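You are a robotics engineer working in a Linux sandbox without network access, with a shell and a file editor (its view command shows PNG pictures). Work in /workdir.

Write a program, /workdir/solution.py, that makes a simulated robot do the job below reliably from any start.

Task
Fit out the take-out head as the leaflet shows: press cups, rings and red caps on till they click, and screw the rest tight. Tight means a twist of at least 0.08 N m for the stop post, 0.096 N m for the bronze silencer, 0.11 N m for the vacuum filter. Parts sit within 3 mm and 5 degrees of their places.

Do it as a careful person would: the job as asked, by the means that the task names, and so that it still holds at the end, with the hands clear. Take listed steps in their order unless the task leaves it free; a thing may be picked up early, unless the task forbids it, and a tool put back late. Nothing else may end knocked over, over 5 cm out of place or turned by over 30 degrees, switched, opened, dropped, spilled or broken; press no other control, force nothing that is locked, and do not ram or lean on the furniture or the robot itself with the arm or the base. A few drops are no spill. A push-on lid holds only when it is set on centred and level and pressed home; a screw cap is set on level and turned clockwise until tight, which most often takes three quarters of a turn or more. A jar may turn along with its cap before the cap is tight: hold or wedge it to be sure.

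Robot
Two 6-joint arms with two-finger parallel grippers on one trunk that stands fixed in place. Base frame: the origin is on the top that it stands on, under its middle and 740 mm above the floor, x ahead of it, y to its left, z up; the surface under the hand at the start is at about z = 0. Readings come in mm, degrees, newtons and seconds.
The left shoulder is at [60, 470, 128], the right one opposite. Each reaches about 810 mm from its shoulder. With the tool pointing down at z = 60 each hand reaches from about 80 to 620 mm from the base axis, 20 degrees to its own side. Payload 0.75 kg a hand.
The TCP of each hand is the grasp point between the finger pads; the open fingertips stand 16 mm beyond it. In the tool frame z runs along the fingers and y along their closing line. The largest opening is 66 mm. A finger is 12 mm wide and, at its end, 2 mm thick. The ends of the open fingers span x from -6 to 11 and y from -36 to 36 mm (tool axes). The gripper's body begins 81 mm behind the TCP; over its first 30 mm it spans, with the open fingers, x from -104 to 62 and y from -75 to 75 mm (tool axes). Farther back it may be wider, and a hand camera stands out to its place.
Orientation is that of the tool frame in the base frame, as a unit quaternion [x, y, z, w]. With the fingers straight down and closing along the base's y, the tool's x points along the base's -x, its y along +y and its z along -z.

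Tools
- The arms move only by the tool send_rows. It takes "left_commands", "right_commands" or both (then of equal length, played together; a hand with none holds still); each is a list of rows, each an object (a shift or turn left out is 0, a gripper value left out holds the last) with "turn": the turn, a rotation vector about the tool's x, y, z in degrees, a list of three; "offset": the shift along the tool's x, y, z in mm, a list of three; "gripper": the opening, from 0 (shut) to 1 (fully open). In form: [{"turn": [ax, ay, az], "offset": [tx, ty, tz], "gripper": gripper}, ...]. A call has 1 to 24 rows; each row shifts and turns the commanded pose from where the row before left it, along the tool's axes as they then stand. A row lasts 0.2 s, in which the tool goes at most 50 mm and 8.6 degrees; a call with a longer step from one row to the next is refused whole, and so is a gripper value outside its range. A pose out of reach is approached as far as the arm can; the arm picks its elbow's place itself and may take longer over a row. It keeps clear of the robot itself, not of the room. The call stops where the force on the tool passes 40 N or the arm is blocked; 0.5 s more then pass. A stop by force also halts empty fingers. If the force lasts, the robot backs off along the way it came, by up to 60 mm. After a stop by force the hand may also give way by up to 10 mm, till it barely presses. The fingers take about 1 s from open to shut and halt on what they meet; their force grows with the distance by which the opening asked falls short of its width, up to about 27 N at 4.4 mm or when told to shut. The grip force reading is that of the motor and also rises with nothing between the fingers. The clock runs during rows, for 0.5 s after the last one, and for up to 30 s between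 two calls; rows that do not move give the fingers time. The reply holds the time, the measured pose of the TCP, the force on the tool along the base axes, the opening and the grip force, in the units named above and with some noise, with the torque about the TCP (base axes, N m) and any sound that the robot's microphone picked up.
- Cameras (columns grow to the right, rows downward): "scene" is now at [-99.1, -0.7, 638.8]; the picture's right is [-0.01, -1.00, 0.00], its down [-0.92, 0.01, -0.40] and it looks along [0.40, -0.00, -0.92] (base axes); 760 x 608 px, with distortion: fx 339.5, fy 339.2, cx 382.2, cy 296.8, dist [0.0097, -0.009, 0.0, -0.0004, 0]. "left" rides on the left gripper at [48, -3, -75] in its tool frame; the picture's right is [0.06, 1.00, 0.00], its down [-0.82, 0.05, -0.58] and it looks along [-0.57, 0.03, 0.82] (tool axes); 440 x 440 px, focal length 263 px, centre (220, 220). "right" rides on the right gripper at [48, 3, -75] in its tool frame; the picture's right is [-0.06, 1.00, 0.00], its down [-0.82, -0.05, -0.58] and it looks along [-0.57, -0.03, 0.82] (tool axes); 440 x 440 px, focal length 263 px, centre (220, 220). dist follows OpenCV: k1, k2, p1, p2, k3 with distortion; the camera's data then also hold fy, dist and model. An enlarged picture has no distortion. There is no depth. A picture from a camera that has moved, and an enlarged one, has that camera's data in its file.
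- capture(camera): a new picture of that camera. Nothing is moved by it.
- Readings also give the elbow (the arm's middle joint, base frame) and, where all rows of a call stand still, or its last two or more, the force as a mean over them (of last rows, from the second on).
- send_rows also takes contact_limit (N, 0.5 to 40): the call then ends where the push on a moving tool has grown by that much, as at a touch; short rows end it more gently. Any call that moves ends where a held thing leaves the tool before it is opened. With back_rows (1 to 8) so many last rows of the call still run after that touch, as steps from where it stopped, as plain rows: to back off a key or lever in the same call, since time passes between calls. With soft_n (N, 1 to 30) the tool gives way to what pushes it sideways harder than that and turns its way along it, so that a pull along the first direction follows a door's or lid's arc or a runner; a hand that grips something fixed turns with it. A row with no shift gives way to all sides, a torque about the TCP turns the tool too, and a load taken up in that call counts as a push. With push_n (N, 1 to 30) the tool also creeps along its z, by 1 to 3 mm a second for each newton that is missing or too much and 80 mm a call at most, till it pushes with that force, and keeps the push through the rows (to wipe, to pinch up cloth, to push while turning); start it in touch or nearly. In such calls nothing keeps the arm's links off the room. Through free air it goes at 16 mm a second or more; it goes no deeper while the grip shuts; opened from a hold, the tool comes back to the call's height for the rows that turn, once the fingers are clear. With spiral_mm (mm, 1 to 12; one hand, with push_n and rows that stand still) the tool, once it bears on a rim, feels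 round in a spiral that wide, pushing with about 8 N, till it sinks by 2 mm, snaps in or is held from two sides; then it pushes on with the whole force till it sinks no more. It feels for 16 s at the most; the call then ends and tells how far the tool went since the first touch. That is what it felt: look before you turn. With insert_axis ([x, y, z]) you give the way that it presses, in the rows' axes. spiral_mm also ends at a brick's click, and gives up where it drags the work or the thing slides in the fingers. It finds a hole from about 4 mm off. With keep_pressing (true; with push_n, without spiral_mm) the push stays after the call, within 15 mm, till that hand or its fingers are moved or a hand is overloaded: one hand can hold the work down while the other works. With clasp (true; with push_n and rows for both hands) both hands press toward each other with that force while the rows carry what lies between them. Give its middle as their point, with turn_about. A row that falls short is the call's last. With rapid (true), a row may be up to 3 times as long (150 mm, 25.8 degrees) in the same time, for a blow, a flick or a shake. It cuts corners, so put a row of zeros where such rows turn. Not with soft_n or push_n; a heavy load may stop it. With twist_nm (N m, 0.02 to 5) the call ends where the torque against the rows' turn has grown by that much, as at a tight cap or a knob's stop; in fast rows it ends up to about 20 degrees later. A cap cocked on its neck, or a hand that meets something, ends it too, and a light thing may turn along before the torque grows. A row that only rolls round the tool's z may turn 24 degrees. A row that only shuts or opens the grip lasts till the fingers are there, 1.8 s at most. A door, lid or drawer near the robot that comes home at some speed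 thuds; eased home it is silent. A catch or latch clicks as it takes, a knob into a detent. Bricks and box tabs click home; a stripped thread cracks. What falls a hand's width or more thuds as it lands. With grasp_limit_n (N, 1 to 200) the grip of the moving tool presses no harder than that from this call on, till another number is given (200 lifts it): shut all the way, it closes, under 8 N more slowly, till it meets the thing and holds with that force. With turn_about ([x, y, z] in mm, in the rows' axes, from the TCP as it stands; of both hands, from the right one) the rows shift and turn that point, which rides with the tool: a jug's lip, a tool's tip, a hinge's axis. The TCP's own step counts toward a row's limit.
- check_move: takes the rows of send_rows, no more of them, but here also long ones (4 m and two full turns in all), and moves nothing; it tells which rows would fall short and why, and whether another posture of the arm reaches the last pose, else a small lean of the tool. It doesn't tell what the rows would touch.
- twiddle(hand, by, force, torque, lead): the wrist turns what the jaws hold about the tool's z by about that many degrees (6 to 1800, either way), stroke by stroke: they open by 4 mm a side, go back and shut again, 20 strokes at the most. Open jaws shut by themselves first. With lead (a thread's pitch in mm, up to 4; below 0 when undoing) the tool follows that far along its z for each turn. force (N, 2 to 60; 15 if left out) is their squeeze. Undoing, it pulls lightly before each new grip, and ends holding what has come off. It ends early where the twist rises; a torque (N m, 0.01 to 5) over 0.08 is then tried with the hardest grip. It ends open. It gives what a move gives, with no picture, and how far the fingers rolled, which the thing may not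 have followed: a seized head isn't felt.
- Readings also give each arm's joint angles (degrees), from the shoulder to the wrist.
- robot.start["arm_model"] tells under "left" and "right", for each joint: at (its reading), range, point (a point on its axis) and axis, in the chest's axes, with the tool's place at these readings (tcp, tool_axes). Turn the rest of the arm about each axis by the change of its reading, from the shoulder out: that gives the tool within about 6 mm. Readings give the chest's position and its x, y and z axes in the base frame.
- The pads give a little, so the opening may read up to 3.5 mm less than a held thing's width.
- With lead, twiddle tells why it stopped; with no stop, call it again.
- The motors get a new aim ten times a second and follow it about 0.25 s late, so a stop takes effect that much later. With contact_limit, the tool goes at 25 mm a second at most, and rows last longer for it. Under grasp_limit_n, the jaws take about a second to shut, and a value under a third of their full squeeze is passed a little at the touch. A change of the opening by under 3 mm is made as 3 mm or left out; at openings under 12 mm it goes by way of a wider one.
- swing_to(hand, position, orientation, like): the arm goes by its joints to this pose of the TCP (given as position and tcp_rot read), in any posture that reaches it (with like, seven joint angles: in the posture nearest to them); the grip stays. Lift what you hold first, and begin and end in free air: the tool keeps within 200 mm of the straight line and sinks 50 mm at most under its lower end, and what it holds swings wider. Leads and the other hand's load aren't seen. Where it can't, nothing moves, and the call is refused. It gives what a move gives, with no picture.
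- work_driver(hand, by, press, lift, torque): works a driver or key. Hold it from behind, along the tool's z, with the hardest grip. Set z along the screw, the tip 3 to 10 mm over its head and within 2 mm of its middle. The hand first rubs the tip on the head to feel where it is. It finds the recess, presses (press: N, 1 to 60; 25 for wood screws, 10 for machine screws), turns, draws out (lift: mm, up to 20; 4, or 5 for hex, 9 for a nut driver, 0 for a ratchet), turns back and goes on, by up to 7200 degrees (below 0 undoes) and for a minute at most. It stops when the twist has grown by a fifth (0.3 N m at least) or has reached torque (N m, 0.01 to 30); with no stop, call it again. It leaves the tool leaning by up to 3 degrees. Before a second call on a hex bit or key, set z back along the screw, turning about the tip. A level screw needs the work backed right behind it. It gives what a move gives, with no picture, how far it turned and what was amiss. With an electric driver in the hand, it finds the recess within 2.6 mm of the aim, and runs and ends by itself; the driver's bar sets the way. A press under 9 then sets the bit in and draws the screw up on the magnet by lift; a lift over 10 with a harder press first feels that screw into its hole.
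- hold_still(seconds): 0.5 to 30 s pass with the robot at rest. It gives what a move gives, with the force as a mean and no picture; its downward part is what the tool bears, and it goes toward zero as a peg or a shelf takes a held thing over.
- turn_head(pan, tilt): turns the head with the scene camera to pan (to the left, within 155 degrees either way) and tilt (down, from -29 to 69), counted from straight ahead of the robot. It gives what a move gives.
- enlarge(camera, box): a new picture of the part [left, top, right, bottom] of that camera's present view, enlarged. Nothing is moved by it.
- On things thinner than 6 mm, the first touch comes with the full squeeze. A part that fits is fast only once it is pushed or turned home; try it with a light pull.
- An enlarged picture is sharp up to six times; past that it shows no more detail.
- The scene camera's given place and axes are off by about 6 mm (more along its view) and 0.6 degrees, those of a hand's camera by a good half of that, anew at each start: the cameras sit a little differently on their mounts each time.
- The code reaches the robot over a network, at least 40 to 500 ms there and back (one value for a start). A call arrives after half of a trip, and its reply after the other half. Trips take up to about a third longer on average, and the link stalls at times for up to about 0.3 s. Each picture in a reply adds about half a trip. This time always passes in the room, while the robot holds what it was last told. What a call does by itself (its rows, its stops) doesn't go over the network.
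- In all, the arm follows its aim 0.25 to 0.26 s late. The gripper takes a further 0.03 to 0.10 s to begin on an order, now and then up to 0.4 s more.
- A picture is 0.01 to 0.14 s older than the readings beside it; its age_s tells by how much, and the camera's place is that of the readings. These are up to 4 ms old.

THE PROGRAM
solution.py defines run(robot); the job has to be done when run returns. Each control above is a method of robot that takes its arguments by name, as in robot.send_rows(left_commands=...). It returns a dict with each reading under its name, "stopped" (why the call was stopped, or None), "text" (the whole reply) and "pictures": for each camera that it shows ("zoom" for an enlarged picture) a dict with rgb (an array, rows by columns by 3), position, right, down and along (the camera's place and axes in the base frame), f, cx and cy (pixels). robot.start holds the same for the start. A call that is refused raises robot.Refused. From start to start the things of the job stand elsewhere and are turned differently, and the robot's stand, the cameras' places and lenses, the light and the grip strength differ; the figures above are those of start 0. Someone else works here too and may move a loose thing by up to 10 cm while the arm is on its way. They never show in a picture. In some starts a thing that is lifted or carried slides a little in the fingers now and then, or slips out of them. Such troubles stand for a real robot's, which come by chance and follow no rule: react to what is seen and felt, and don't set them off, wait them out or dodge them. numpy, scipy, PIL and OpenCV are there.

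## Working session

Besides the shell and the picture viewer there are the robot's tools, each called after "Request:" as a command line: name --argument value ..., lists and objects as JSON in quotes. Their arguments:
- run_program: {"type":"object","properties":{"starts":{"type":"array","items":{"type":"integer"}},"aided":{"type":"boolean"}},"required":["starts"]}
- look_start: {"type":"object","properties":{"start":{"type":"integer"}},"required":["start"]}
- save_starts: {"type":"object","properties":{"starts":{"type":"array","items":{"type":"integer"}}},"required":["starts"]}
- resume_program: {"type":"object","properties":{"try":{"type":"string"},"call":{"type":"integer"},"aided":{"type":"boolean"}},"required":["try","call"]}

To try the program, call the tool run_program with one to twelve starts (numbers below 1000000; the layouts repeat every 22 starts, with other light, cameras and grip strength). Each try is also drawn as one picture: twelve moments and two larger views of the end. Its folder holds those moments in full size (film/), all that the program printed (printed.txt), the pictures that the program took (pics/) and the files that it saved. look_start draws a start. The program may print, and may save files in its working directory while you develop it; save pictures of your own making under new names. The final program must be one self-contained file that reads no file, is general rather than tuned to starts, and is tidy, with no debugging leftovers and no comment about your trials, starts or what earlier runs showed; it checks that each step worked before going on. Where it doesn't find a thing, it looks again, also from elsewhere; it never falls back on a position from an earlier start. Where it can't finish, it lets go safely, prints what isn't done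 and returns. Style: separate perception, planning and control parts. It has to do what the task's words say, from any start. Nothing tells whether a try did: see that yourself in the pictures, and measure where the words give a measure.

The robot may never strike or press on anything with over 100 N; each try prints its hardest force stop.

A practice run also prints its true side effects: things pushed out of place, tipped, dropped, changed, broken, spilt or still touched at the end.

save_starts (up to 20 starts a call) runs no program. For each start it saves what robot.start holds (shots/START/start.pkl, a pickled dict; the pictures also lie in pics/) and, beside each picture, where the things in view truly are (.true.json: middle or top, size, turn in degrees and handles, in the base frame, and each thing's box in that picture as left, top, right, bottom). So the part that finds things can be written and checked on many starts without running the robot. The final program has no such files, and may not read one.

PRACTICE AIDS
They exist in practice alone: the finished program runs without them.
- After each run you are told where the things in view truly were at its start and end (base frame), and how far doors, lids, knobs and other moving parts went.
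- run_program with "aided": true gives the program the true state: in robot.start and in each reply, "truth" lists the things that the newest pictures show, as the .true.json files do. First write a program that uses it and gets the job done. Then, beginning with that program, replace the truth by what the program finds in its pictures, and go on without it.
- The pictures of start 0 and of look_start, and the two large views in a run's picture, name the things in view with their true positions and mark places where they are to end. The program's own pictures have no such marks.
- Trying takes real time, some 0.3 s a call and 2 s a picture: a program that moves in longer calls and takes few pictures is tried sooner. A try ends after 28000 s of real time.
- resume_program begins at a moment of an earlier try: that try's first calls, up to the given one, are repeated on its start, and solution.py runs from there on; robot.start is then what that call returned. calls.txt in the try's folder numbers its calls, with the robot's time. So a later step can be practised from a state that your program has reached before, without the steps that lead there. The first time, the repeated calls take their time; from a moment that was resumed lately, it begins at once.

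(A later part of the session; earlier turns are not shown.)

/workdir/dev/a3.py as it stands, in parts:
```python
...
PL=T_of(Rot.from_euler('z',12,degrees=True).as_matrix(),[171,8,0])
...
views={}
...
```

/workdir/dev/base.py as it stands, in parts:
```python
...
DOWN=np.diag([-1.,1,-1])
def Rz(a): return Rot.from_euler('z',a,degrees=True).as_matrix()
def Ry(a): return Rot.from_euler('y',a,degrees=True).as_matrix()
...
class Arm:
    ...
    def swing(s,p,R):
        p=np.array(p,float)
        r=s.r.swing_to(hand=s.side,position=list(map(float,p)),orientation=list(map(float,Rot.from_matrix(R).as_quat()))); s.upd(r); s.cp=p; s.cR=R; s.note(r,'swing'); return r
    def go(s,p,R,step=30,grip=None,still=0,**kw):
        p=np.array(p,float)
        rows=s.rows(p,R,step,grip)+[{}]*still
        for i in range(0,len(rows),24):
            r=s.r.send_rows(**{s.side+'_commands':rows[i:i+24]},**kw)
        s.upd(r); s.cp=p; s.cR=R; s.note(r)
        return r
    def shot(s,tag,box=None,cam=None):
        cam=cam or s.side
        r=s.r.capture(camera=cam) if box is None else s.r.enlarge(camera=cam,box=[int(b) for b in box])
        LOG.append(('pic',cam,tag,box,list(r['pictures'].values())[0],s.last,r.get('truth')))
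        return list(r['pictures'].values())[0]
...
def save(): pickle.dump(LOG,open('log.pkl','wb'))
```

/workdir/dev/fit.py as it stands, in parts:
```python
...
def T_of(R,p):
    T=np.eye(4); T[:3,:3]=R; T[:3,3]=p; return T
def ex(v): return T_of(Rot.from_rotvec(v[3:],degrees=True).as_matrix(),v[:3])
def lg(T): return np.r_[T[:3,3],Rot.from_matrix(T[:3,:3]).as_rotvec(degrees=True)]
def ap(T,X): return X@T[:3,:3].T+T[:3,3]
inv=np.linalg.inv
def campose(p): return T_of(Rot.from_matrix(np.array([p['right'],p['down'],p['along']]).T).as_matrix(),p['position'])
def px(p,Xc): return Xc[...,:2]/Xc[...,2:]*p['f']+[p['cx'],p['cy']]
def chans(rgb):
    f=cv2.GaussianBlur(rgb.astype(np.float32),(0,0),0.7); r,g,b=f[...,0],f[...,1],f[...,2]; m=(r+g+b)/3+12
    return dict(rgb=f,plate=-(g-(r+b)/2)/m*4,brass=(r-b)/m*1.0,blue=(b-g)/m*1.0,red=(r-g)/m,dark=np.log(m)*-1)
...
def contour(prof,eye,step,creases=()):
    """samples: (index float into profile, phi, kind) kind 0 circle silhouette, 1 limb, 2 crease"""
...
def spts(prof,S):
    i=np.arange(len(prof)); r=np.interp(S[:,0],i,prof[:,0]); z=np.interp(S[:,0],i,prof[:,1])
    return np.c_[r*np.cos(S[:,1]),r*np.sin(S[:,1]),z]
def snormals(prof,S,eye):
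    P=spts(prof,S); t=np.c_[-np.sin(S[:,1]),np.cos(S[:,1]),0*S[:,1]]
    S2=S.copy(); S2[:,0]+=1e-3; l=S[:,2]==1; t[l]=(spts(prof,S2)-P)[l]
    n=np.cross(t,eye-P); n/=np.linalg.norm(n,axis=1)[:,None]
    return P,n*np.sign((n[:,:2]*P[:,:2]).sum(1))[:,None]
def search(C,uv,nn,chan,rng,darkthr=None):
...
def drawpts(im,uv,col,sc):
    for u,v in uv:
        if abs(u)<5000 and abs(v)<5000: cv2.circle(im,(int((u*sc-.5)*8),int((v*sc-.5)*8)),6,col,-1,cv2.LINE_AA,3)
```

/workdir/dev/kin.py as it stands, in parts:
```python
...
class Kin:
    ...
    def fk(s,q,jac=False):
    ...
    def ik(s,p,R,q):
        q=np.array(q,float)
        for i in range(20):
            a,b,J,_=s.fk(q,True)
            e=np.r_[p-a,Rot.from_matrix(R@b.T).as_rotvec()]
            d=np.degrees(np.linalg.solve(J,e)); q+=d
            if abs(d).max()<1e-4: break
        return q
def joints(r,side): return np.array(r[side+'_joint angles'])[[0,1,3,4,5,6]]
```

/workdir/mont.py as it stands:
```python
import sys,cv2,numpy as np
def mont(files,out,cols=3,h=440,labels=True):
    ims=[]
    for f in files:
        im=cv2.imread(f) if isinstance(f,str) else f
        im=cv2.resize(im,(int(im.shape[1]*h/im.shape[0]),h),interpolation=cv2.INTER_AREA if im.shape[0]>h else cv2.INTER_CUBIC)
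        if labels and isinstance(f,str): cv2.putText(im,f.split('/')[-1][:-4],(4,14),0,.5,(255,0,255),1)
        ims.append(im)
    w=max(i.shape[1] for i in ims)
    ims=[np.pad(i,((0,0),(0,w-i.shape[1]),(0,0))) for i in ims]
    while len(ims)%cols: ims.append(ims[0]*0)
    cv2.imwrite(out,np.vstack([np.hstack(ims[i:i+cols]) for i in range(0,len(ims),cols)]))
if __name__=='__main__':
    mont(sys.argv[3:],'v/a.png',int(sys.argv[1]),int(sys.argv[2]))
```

View /workdir/v/a.png

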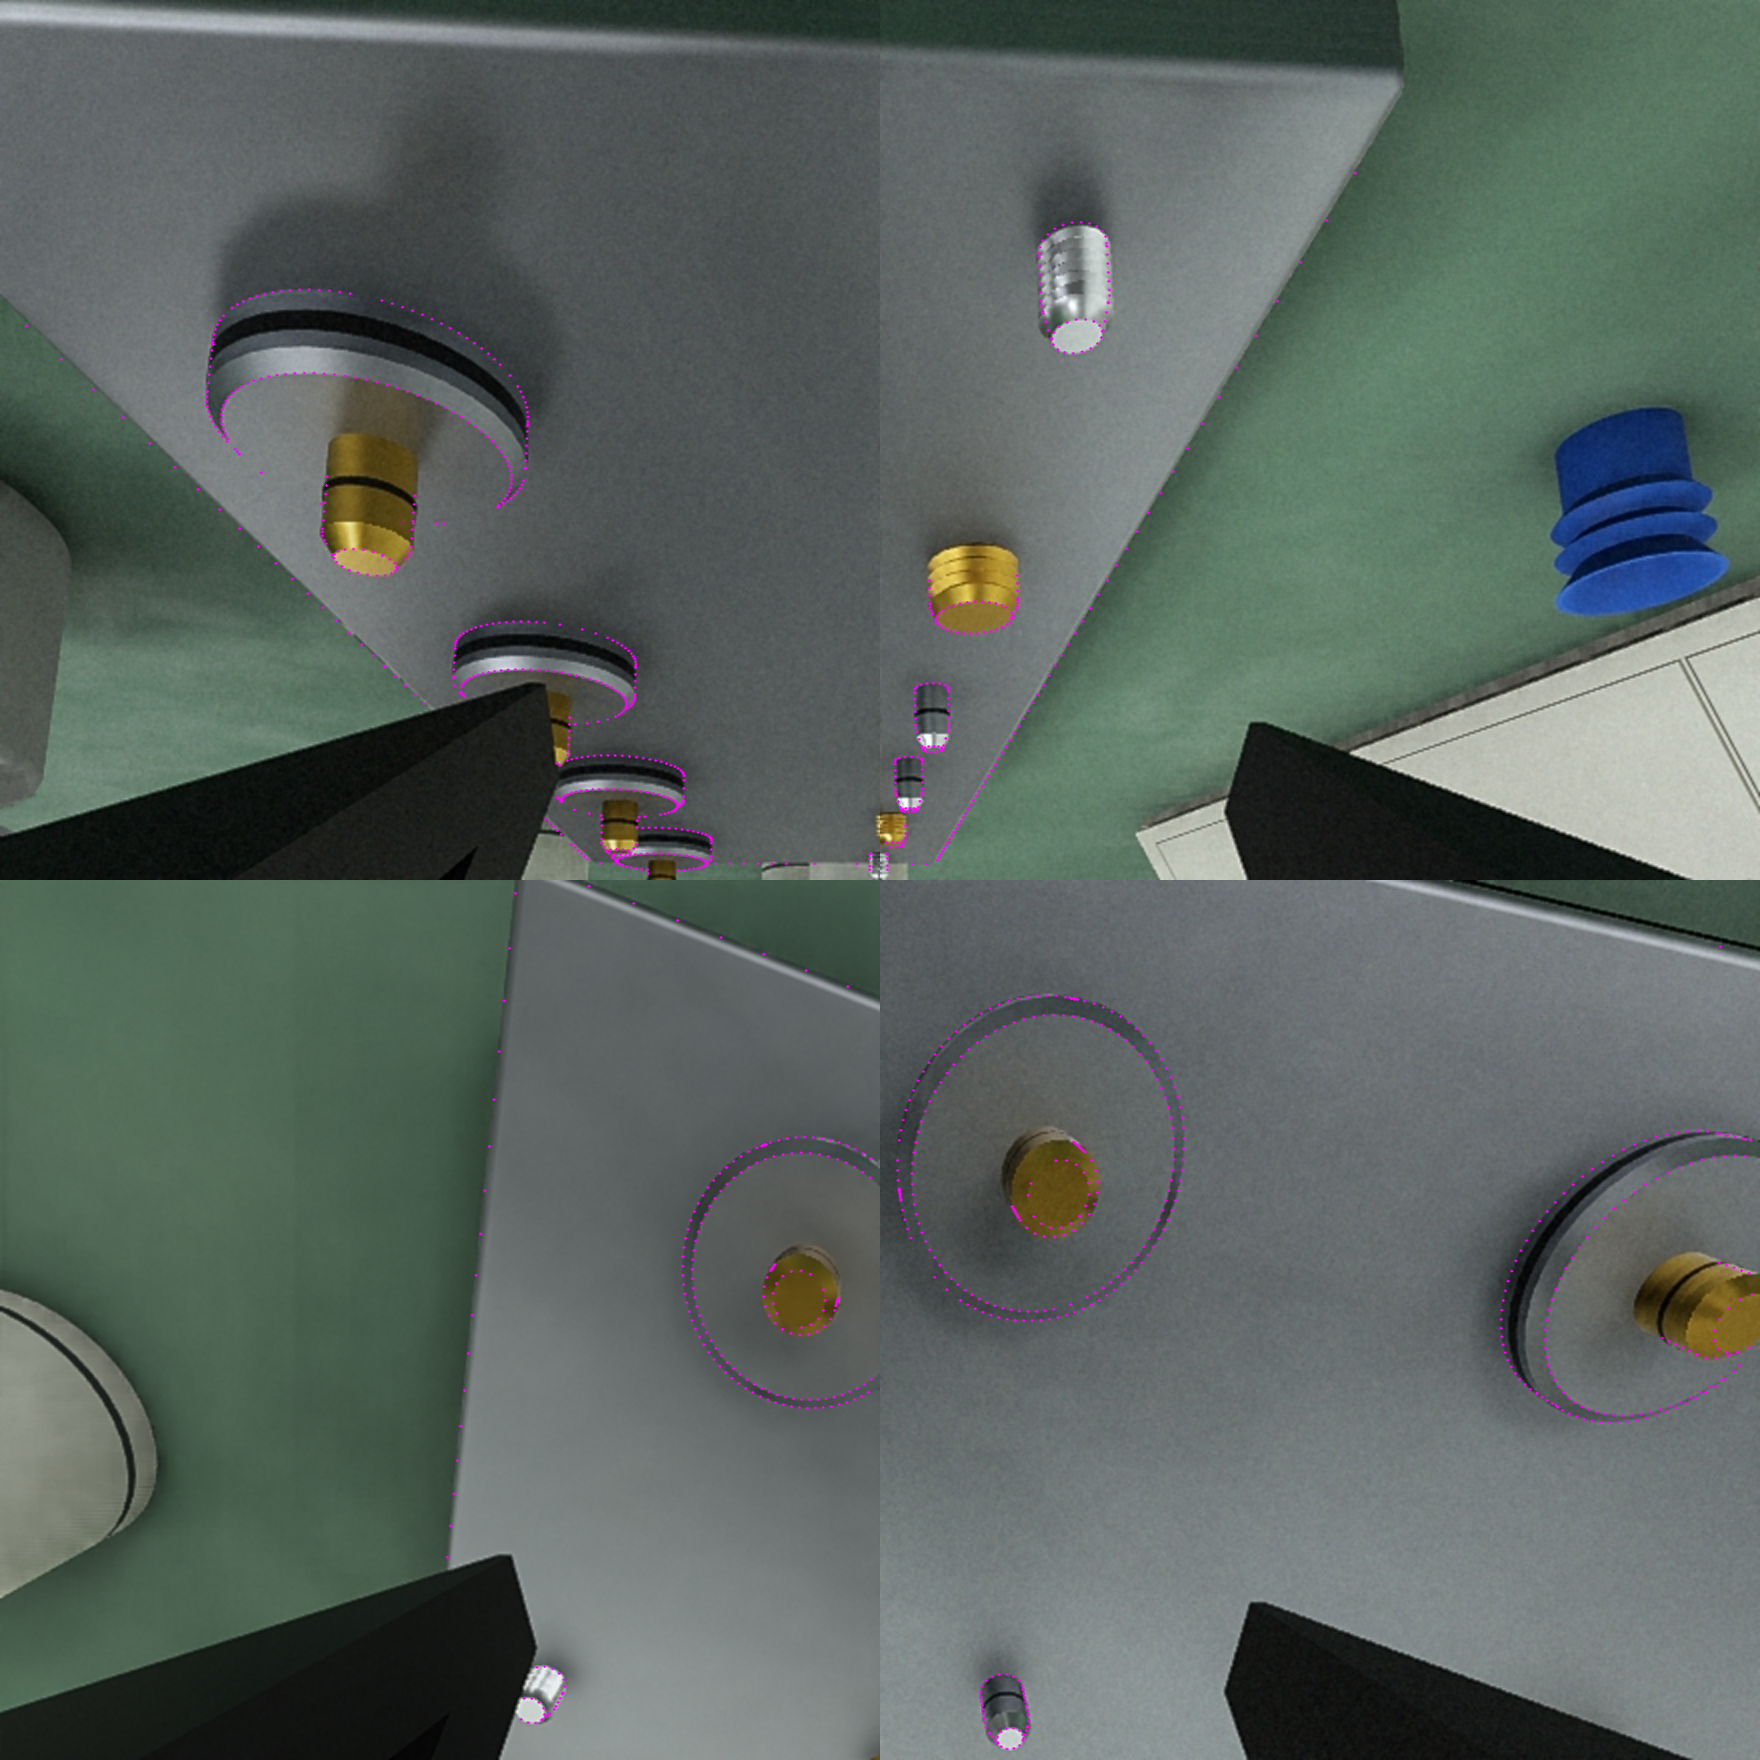

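```bash
cd /workdir; cat > dev/a5.py <<'EOF'
import sys; sys.path.insert(0,'dev'); sys.path.insert(0,'.')
from a3 import *
from kin import *
Ts,p=pickle.load(open('dev/T6b.pkl','rb'))
st=pickle.load(open('shots/2/start.pkl','rb'))
np.set_printoptions(formatter={'float':lambda x:'%6.2f'%x})
for side in ('left','right'):
    K=Kin(st['arm_model'][side],np.array(st['chest position']))
    D=[]
    for n,v in views.items():
        if v['side']!=side: continue
        r=v['r']; Tr=T_of(Rot.from_quat(r[side+'_tcp_rot']).as_matrix(),r[side+'_position']); C=PL@v['T0']; M=inv(Tr)@C
        q=K.ik(Tr[:3,3],Tr[:3,:3],joints(r,side)); Tt=PL@Ts[n]@inv(M)
        E=lg(inv(Tr)@Tt)
        print(n,'q',q,'base err',Tt[:3,3]-Tr[:3,3],Rot.from_matrix(Tt[:3,:3]@Tr[:3,:3].T).as_rotvec(degrees=True),'dq',K.ik(Tt[:3,3],Tt[:3,:3],q)-q)
        D.append((q,M,PL@Ts[n],Tr))
    print(lg(M))
    def grav(q):
        p,R,J,P=K.fk(q,True); ms=[(0.8,(P[1]+P[2])/2,1),(0.8,(P[2]+P[4])/2,3),(0.9,P[4]+R[:,2]*80,5)]
        return np.array([sum(J[3:,i]@np.cross((c-P[i])/1000,[0,0,-9.81*m]) for m,c,k in ms if k>=i) for i in range(6)])
    G=[grav(d[0]) for d in D]
    for name,mask in (('off',[1]*6+[0]*6),('off+grav',[1]*6+[0,1,1,1,1,0])):
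        mask=np.array(mask)
        def f(x):
            y=x[:12]*mask; out=[]
            for (q,M,C,Tr),g in zip(D,G):
                p,R=K.fk(q+y[:6]+y[6:]*g); out.append(lg(inv(T_of(R,p)@M@ex(x[12:18]))@ex(np.r_[x[18:21],0,0,x[21]])@C)*[1,1,1,3,3,3])
            return np.r_[np.ravel(out),x[:12]*.01,x[12:15]*.1,x[15:18]*.5,x[18:]*.3]
        s=least_squares(f,np.zeros(22)); print(name,s.x[:6],s.x[6:12],s.x[12:18],s.x[18:]); print(s.fun[:54].reshape(-1,6)/[1,1,1,3,3,3])
EOF
time python3 dev/a5.py
```

```text
left0 q [ 70.99  15.97  86.81   0.18  78.25  70.80] base err [ -1.47  -4.36  -3.71] [  1.00  -1.99  -2.05] dq [  1.39   1.05  -0.81  -2.26   0.08  -0.15]
left1 q [ 74.14  34.84  58.46   0.18  87.46  73.98] base err [ -2.89  -4.82  -4.28] [  0.88  -2.13  -1.75] dq [  1.33   1.30  -1.42  -2.30   0.40  -0.29]
left2 q [ 73.38  16.12  95.79  -0.02  68.63  43.55] base err [ -2.18  -1.35  -3.77] [  0.84  -2.15  -2.25] dq [  1.44   0.51   0.05  -2.48  -0.33   0.13]
left3 q [ 75.36  35.25  64.69   0.12  80.52  95.33] base err [ -1.84  -5.10  -4.46] [  0.83  -1.96  -1.95] dq [  1.15   1.47  -1.70  -2.14   0.55  -0.45]
left4 q [ 75.61  20.73  85.41   0.07  75.96  -4.15] base err [ -1.07   1.20  -4.13] [  0.42  -2.38  -2.19] dq [  1.20  -0.16   1.10  -2.53  -1.11  -0.24]
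left5 q [ 73.70   2.52 120.27   6.50  27.77 -11.06] base err [ -3.35   0.83  -4.69] [  0.58  -2.56  -2.14] dq [  1.28   0.20   0.79  -3.87  -1.17   1.36]
left6 q [ 70.94  -9.74 143.24  61.73   3.52 -65.09] base err [ -2.75   1.67  -6.34] [  1.05  -2.80  -1.57] dq [  1.44   0.65   0.83   8.02  -2.39 -10.25]
left7 q [ 72.30  21.74  59.77   0.16  99.27  72.05] base err [ -2.19  -5.72  -4.10] [  0.95  -1.95  -1.42] dq [  1.39   1.32  -1.26  -2.18   0.27  -0.35]
left8 q [ 74.90  16.11  87.72   0.00  78.45 114.63] base err [  0.07  -5.58  -4.14] [  0.84  -1.76  -2.07] dq [  1.10   1.43  -1.29  -2.00   0.22  -0.49]
[ 47.52  -2.66 -73.88 -28.10 -26.47  83.76]
off [  0.71   0.24   0.54  -2.02  -0.99  -0.62] [  0.00  -0.00   0.00   0.00  -0.00   0.00] [ -2.00  -3.39  -1.65  -0.08   0.46   0.35] [  0.14   1.35  -1.12   0.22]
[[ -0.39   0.35  -0.17  -0.01  -0.01   0.00]
 [ -0.02  -0.04  -0.20  -0.09  -0.06   0.01]
 [  0.01   0.11  -0.04   0.05   0.07  -0.06]
 [  0.17   0.29   0.40  -0.12  -0.07  -0.03]
 [ -0.39  -0.27  -0.02   0.13  -0.07  -0.03]
 [  0.04   0.41  -0.10   0.21   0.10   0.02]
 [  0.43  -0.53   0.37  -0.07   0.20   0.05]
 [ -0.10  -0.23  -0.41   0.06  -0.09   0.09]
 [  0.25  -0.13   0.16  -0.17  -0.05  -0.04]]
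off+grav [  0.73   0.58   0.28  -2.02  -0.97  -0.65] [ -0.00  -0.02   0.02  -0.41  -0.22   0.00] [ -2.04  -3.21  -1.96  -0.09   0.45   0.33] [  0.08   0.79  -1.19   0.17]
[[ -0.32   0.34  -0.20  -0.01  -0.03  -0.01]
 [ -0.17  -0.08  -0.11  -0.07  -0.04   0.02]
 [  0.08   0.10  -0.07   0.04   0.07  -0.07]
 [  0.06   0.20   0.46  -0.10  -0.05  -0.01]
 [ -0.36  -0.27   0.00   0.11  -0.06  -0.02]
 [  0.05   0.43  -0.23   0.23   0.10   0.02]
 [  0.41  -0.46   0.39  -0.12   0.18   0.04]
 [ -0.11  -0.25  -0.41   0.07  -0.10   0.09]
 [  0.34  -0.06   0.16  -0.14  -0.07  -0.05]]
right0 q [ 70.98  16.11  86.78  -0.00  78.32  70.82] base err [  4.51  -4.74   0.63] [ -0.84   2.57   3.35] dq [ -1.69   0.56  -0.90   1.97   2.09  -5.45]
right1 q [ 74.20  34.72  58.76   0.02  87.48  74.04] base err [  5.92  -5.09   0.69] [ -0.97   2.45   3.60] dq [ -1.53   0.69  -1.27   1.91   2.30  -5.21]
right2 q [ 73.24  15.96  95.85   0.05  68.63  43.27] base err [  3.95  -5.00   0.41] [ -1.18   2.38   3.13] dq [ -1.59   0.52  -0.81   1.90   2.23  -5.39]
right3 q [ 75.42  35.16  64.90   0.01  80.40  95.41] base err [  6.64  -5.58   0.60] [ -0.95   2.23   3.44] dq [ -1.58   0.40  -0.78   1.81   1.97  -5.30]
right4 q [ 75.67  20.81  85.29  -0.05  76.23  -4.29] base err [  3.26  -5.66   0.83] [ -1.46   2.50   3.29] dq [ -1.40   0.49  -0.83   1.79   2.47  -5.15]
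right5 q [ 73.51   2.49 120.37   6.90  27.90 -12.05] base err [  4.29  -6.05  -2.82] [ -1.92  -0.09   2.69] dq [ -1.47   0.24  -0.38   2.30   2.37  -5.84]
right6 q [ 71.32  -9.71 142.92  48.50   3.44 -51.54] base err [  1.70  -2.56  -0.46] [ -1.21  -0.60   2.60] dq [ -1.60  -0.15  -0.38   1.85   2.79  -5.44]
right7 q [ 72.47  22.38  58.81  -0.23 100.05  72.16] base err [  5.62  -4.94   0.38] [ -0.84   2.65   3.93] dq [ -1.74   0.76  -1.20   2.09   2.16  -5.32]
right8 q [ 74.78  16.19  87.19  -0.22  79.03 114.80] base err [  5.36  -5.47   0.77] [ -0.85   2.20   3.32] dq [ -1.66   0.23  -0.42   1.63   1.68  -5.35]
[ 47.32   1.75 -74.77 -26.83 -28.47  90.25]
off [ -1.47   0.14  -0.15   1.59   1.90  -4.85] [ -0.00  -0.00   0.00   0.00   0.00  -0.00] [  1.40   1.69  -0.77   0.24   0.23   0.18] [ -0.11   0.54   0.64  -0.35]
[[  0.07   0.22   0.14   0.09  -0.02   0.01]
 [  0.31  -0.11  -0.33   0.03  -0.04   0.01]
 [ -0.30  -0.07   0.26  -0.01  -0.08  -0.04]
 [ -0.07  -0.17  -0.32   0.01  -0.01   0.01]
 [ -0.28  -0.05   0.03  -0.03  -0.04  -0.03]
 [  0.01  -0.91   0.06  -0.00   0.04  -0.08]
 [  0.44   0.80  -0.18  -0.25   0.09   0.02]
 [  0.07   0.58   0.48   0.18   0.03   0.05]
 [ -0.24  -0.26  -0.14  -0.01   0.03   0.06]]
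off+grav [ -1.51  -0.16  -0.97   1.60   1.81  -4.80] [ -0.00   0.01   0.30   1.69   0.36   0.00] [  1.37   1.69  -0.70   0.25   0.22   0.17] [ -0.02  -0.23   0.91  -0.43]
[[  0.16   0.33   0.10   0.08  -0.02  -0.00]
 [  0.19  -0.07  -0.40   0.00  -0.01   0.02]
 [ -0.32  -0.18   0.35   0.03  -0.10  -0.07]
 [ -0.13  -0.16  -0.31  -0.00   0.02   0.02]
 [ -0.27  -0.08   0.03   0.01  -0.02  -0.03]
 [  0.07  -0.75   0.35  -0.06   0.03  -0.05]
 [  0.46   0.56  -0.32  -0.18   0.05   0.02]
 [ -0.01   0.65   0.40   0.16   0.04   0.06]
 [ -0.13  -0.29  -0.21  -0.04   0.02   0.04]]
real	0m2.067s
user	0m1.621s
sys	0m0.629s
```

```bash
cd /workdir; cat > dev/a6.py <<'EOF'
import sys; sys.path.insert(0,'dev'); sys.path.insert(0,'.')
from fit import *
from kin import *
import mont
from scipy.optimize import least_squares
st=pickle.load(open('shots/2/start.pkl','rb'))
CAL=dict(left=([0.71,0.24,0.54,-2.02,-0.99,-0.62],[-2.00,-3.39,-1.65,-0.08,0.46,0.35],-1.12),right=([-1.47,0.14,-0.15,1.59,1.90,-4.85],[1.40,1.69,-0.77,0.24,0.23,0.18],0.64))
def truecam(e):
    side=e[1]; r=e[5]; K=Kin(st['arm_model'][side],np.array(st['chest position']))
    Tr=T_of(Rot.from_quat(r[side+'_tcp_rot']).as_matrix(),r[side+'_position']); M=inv(Tr)@campose(e[4])
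    q=K.ik(Tr[:3,3],Tr[:3,:3],joints(r,side)); p,R=K.fk(q+CAL[side][0]); T=T_of(R,p)@M@ex(np.array(CAL[side][1])); T[2,3]-=CAL[side][2]; return T
L=pickle.load(open('runs/007_start2/log.pkl','rb'))
SH=dict(
 cup=([(8,0),(8,10.5),(10.2,12.5),(7.5,15),(10.2,17.5),(7.2,20),(11,25)],(300,90),'blue',(2,4,6)),
 cap=([(7.2,0),(7.2,7),(7.5,7.2),(7.5,17.5),(7.2,18.5),(6,20)],(230,187),'red',(5,)),
 post=([(9,0),(9,20),(9.4,20.2),(9.4,39),(9,40),(7.3,42)],(70,197),'dark',(5,)),
 filter=([(15,0),(15,10),(14,10.1),(14,36),(11.5,40)],(75,319),'any',(4,)),
 ring=([(19.5,0),(19.5,35),(19,36)],(249,-194),'any',()),
 sil=([(11,0),(11,8),(10,8.1),(10,21),(7.8,35.5),(6,38)],(62,-264),'any',(5,)))
ims=[]
for e in L:
    if e[0]!='pic' or e[1]=='scene' or e[3] is None: continue
    prof,P,ch,cr=SH[e[2]]; prof=np.array(prof,float); T=truecam(e); pic=e[4]; C=chans(pic['rgb']); o=np.r_[P,0.]; W=inv(T); prof0=prof.copy()
    for it,rng in enumerate([12,8,5,4,3,3,3,3,2,2,2,2]):
        eye=T[:3,3]-o; S=contour(prof,eye,.5,cr); X,N=snormals(prof,S,eye); uv=px(pic,ap(W,X+o)); nn=(N@W[:3,:3].T)[:,:2]; nn/=np.linalg.norm(nn,axis=1)[:,None]
        o1,k1,_=search(C,uv,nn,ch,rng); o2,k2,_=search(C,uv,nn,'any',rng); c=(S[:,2]==2)|(it>3); off=np.where(c,o2,o1); ok=np.where(c,k2,k1); q=uv+off[:,None]*nn
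        def un(x):
            d=x[3:].reshape(-1,2)*(it>2); d[0,1]=0; return prof0+d
        f=lambda x: np.r_[((px(pic,ap(W,spts(un(x),S)+np.r_[P,0]+x[:3]))-q)*nn).sum(1)[ok],x[:3]*[.2,.2,.3],x[3:]*.5,(un(x)[-1,1]-prof0[-1,1])*20]
        x=least_squares(f,np.r_[o-np.r_[P,0],(prof-prof0).ravel()],loss='soft_l1',f_scale=.7).x; o=np.r_[P,0]+x[:3]; prof=un(x)
    print(e[2],o,prof.round(2).tolist())
    sc=3; im=cv2.resize(pic['rgb'][...,::-1],None,fx=sc,fy=sc,interpolation=cv2.INTER_CUBIC); uv=px(pic,ap(W,spts(prof,S)+o)); drawpts(im,uv,(255,0,255),sc)
    c=(uv.min(0)+uv.max(0))/2*sc; im=cv2.getRectSubPix(im,(720,720),tuple(map(float,c))); ims.append(((im[::-1,::-1]/255.)**.7*255).astype(np.uint8))
mont.mont(ims,'v/a.png',3,660)
EOF
time python3 dev/a6.py
```

```text
cup [299.11  92.17  -1.18] [[8.46, 0.0], [8.5, 10.71], [10.47, 13.46], [7.5, 15.0], [10.45, 18.45], [7.54, 19.77], [11.02, 25.0]]
cap [230.51 187.65  -1.49] [[7.42, 0.0], [7.52, 7.0], [7.68, 7.5], [7.98, 16.81], [7.5, 18.8], [6.54, 20.0]]
post [ 70.37 198.58  -0.73] [[9.53, 0.0], [9.46, 20.0], [9.65, 19.59], [9.97, 38.11], [9.5, 39.97], [8.07, 42.0]]
filter [ 74.16 321.24  -2.11] [[15.42, 0.0], [15.57, 8.98], [14.51, 10.09], [14.84, 35.64], [12.26, 40.0]]
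ring [ 248.21 -195.11    0.31] [[19.66, 0.0], [19.71, 35.62], [19.44, 36.0]]
sil [  60.64 -263.92    2.15] [[10.73, 0.0], [11.15, 7.2], [10.11, 8.1], [10.22, 22.23], [7.79, 36.02], [5.85, 38.0]]
real	0m1.624s
user	0m1.673s
sys	0m0.105s
```

View /workdir/v/a.png

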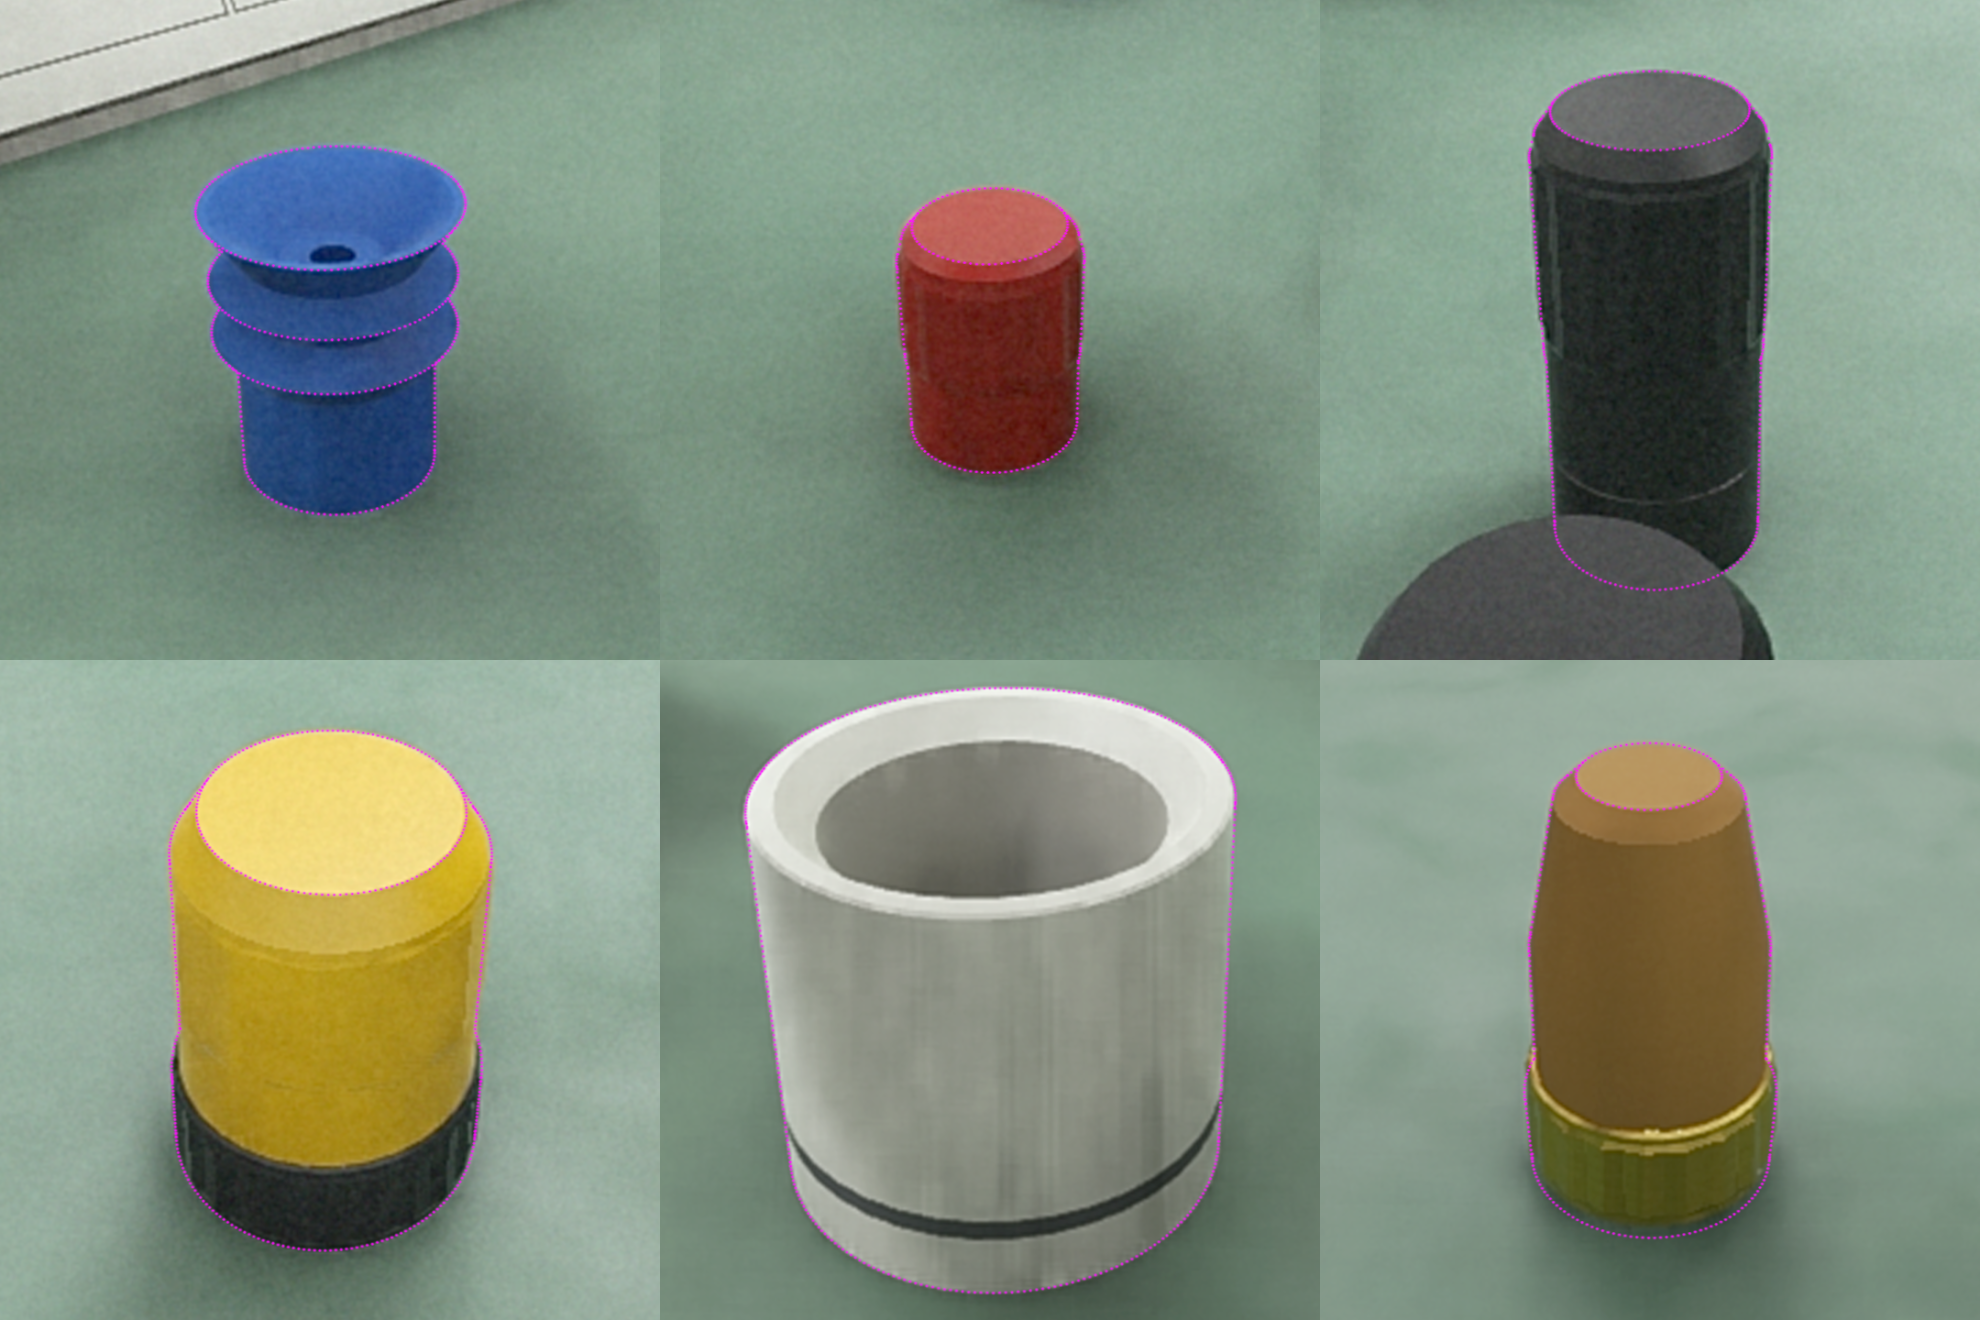

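```bash
cd /workdir; cat > dev/e4.py <<'EOF'
def run(robot):
  try:
    L=Arm(robot,'left'); R=Arm(robot,'right')
    L.swing([400,400,150],Rz(-100)@DOWN); L.go([400,420,70],Rz(-100)@DOWN)
    for w in (66,50,40,30,22,15,8,0):
        L.go(L.cp,L.cR,grip=w/66,still=3); L.shot('fing'); L.shot('fing',[110,80,330,300])
    L.go([300,150,200],DOWN,grip=30/66)
    R.swing([150,50,200],Rz(20)@Ry(-45)@DOWN); R.shot('other')
    R.swing([300,-300,200],DOWN)
    K=Kin(robot.start['arm_model']['left'],np.array(robot.start['chest position']))
    L.swing([170,20,160],DOWN); L.go([170,20,100],DOWN,still=3)
    qc=K.ik(L.cp,L.cR,joints(L.last,'left'))
    def step(dq,tag,still=0):
        nonlocal qc
        qc=qc+dq; p,Rm=K.fk(qc); r=L.go(p,Rm,still=still)
    for j,st,n in ((0,.06,8),(0,-.06,12),(0,.06,8),(1,.1,6),(1,-.3,10),(1,-.1,4),(1,.3,8),(1,.1,4),(2,.1,6),(2,-.25,8),(2,-.1,4),(4,.15,6),(4,-.15,10),(3,.1,5),(3,-.1,8)):
        for i in range(n): step(np.eye(6)[j]*st,'')
  finally: save()
EOF
cat dev/base.py dev/kin.py dev/e4.py > solution.py
```

```text
(no output)
```

Request:
run_program --starts '[2]'

```text
start 2: the program ran to its end; ended at 127 s after 139 calls; force stops 0; side effects: none; picture: runs/008_start2/film.png
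truly, at the start (base frame, mm): take-out head plate middle [171.0, 8.0, 25.0], turned -78.0 degrees; suction cup middle [202.0, 422.0, 13.0], turned -80.0 degrees; centring ring middle [126.0, -229.0, 18.0], turned -57.0 degrees; suction cup middle [210.0, 319.0, 13.0], turned -64.0 degrees; centring ring middle [51.0, -339.0, 18.0], turned -58.0 degrees; suction cup middle [220.0, 266.0, 13.0], turned -90.0 degrees; centring ring middle [249.0, -194.0, 18.0], turned -116.0 degrees; suction cup middle [300.0, 90.0, 13.0], turned -115.0 degrees; centring ring middle [244.0, -270.0, 18.0], turned -102.0 degrees; blanking cap middle [135.0, 289.0, 10.0], turned -109.0 degrees; stop post middle [70.0, 197.0, 21.0], turned -116.0 degrees; blanking cap middle [230.0, 187.0, 10.0], turned -123.0 degrees; stop post middle [101.0, 246.0, 21.0], turned -97.0 degrees; bronze silencer middle [62.0, -264.0, 19.0], turned -96.0 degrees; vacuum filter middle [75.0, 319.0, 20.0], turned -96.0 degrees; insulating tape middle [580.0, -520.0, 10.0], turned -90.0 degrees
truly, at the end (base frame, mm): take-out head plate middle [171.0, 8.0, 25.0], turned -78.0 degrees; suction cup middle [202.0, 422.0, 13.0], turned -80.0 degrees; centring ring middle [126.0, -229.0, 18.0], turned -57.0 degrees; suction cup middle [210.0, 319.0, 13.0], turned -64.0 degrees; centring ring middle [51.0, -339.0, 18.0], turned -58.0 degrees; suction cup middle [220.0, 266.0, 13.0], turned -90.0 degrees; centring ring middle [249.0, -194.0, 18.0], turned -116.0 degrees; centring ring middle [244.0, -270.0, 18.0], turned -102.0 degrees; blanking cap middle [135.0, 289.0, 10.0], turned -109.0 degrees; stop post middle [70.0, 197.0, 21.0], turned -116.0 degrees; blanking cap middle [230.0, 187.0, 10.0],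 turned -123.0 degrees; stop post middle [101.0, 246.0, 21.0], turned -97.0 degrees; bronze silencer middle [62.0, -264.0, 19.0], turned -96.0 degrees; vacuum filter middle [75.0, 319.0, 20.0], turned -96.0 degrees; leaflet middle [467.0, 38.0, 133.0], turned -93.0 degrees; insulating tape middle [580.0, -520.0, 10.0], turned -90.0 degrees
err [-0.64  2.43 -6.86] rot [1.05 0.17 0.24] F [-1.5, 3.7, -0.9] w 30.0 
go left t 109.1 cmd [169.77  12.66 109.18] err [-0.67  2.94 -6.88] rot [1.2  0.32 0.24] F [-2.4, 5.6, -0.1] w 30.0 
go left t 110.0 cmd [169.89  12.16 109.19] err [-0.79  3.44 -6.79] rot [1.34 0.35 0.24] F [-3.0, 12.3, -1.6] w 30.0 
go left t 110.9 cmd [170.01  11.65 109.2 ] err [-0.41  2.35 -6.8 ] rot [1.14 0.16 0.24] F [-0.3, 1.0, 1.3] w 30.0 
go left t 111.8 cmd [170.13  11.14 109.22] err [-0.53  2.86 -6.92] rot [1.29 0.2  0.24] F [0.2, 1.8, 2.1] w 30.0 
go left t 112.6 cmd [170.25  10.63 109.24] err [-0.65  3.37 -7.04] rot [1.44 0.23 0.24] F [-0.7, 4.4, 1.0] w 30.0 
go left t 113.5 cmd [170.38  10.12 109.25] err [-0.28  2.48 -6.95] rot [1.12 0.15 0.13] F [0.5, 0.4, 1.8] w 30.0 
go left t 114.5 cmd [170.5    9.62 109.27] err [-0.4   2.98 -7.07] rot [1.27 0.19 0.13] F [-0.4, 0.7, 2.2] w 30.0 
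go left t 115.3 cmd [170.62   9.11 109.3 ] err [-0.52  3.39 -7.1 ] rot [1.42 0.22 0.13] F [-1.6, 5.1, 0.9] w 30.0 
go left t 116.2 cmd [170.29   9.03 109.3 ] err [-0.59  2.07 -7.1 ] rot [1.09 0.24 0.21] F [0.0, -4.9, 3.4] w 30.0 
go left t 117.1 cmd [169.97   8.95 109.3 ] err [-0.37  2.15 -7.2 ] rot [1.   0.15 0.19] F [0.0, 3.2, -0.1] w 30.0 
go left t 118.0 cmd [169.64   8.87 109.3 ] err [ 0.06  2.23 -7.3 ] rot [1.03 0.06 0.16] F [-1.4, 0.7, 0.7] w 30.0 
go left t 118.8 cmd [169.32   8.79 109.3 ] err [ 0.28  2.31 -7.3 ] rot [ 1.05 -0.04  0.14] F [-0.5, 0.5, 1.5] w 30.0 
go left t 119.7 cmd [168.99   8.71 109.3 ] err [ 0.61  2.39 -7.4 ] rot [ 1.07 -0.13  0.11] F [0.0, -0.3, 1.7] w 30.0 
go left t 120.6 cmd [169.32   8.79 109.3 ] err [ 0.28  2.31 -7.4 ] rot [ 1.16 -0.04  0.14] F [-0.8, 0.3, 1.0] w 30.0 
go left t 121.4 cmd [169.64   8.87 109.3 ] err [-0.04  2.23 -7.5 ] rot [1.14 0.17 0.16] F [0.7, 0.5, 0.4] w 30.0 
go left t 122.3 cmd [169.97   8.95 109.3 ] err [-0.37  2.15 -7.5 ] rot [1.12 0.26 0.19] F [0.0, 0.9, 0.6] w 30.0 
go left t 123.2 cmd [170.29   9.03 109.3 ] err [-0.69  2.07 -7.6 ] rot [1.09 0.36 0.21] F [-1.0, 0.6, 1.1] w 30.0 
go left t 124.1 cmd [170.62   9.11 109.3 ] err [-1.02  1.99 -7.6 ] rot [1.07 0.45 0.24] F [0.0, 0.8, 1.1] w 30.0 
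go left t 124.9 cmd [170.95   9.19 109.3 ] err [-0.65  2.21 -7.8 ] rot [1.05 0.31 0.04] F [-1.1, 0.9, 0.5] w 30.0 
go left t 125.8 cmd [171.27   9.26 109.3 ] err [-0.77  2.14 -7.8 ] rot [ 1.03  0.41 -0.05] F [0.9, 2.0, 0.1] w 30.0 
go left t 126.7 cmd [171.6    9.34 109.3 ] err [-1.1   2.06 -7.8 ] rot [ 1.01  0.5  -0.03] F [-0.8, 2.1, 1.2] w 30.0
```

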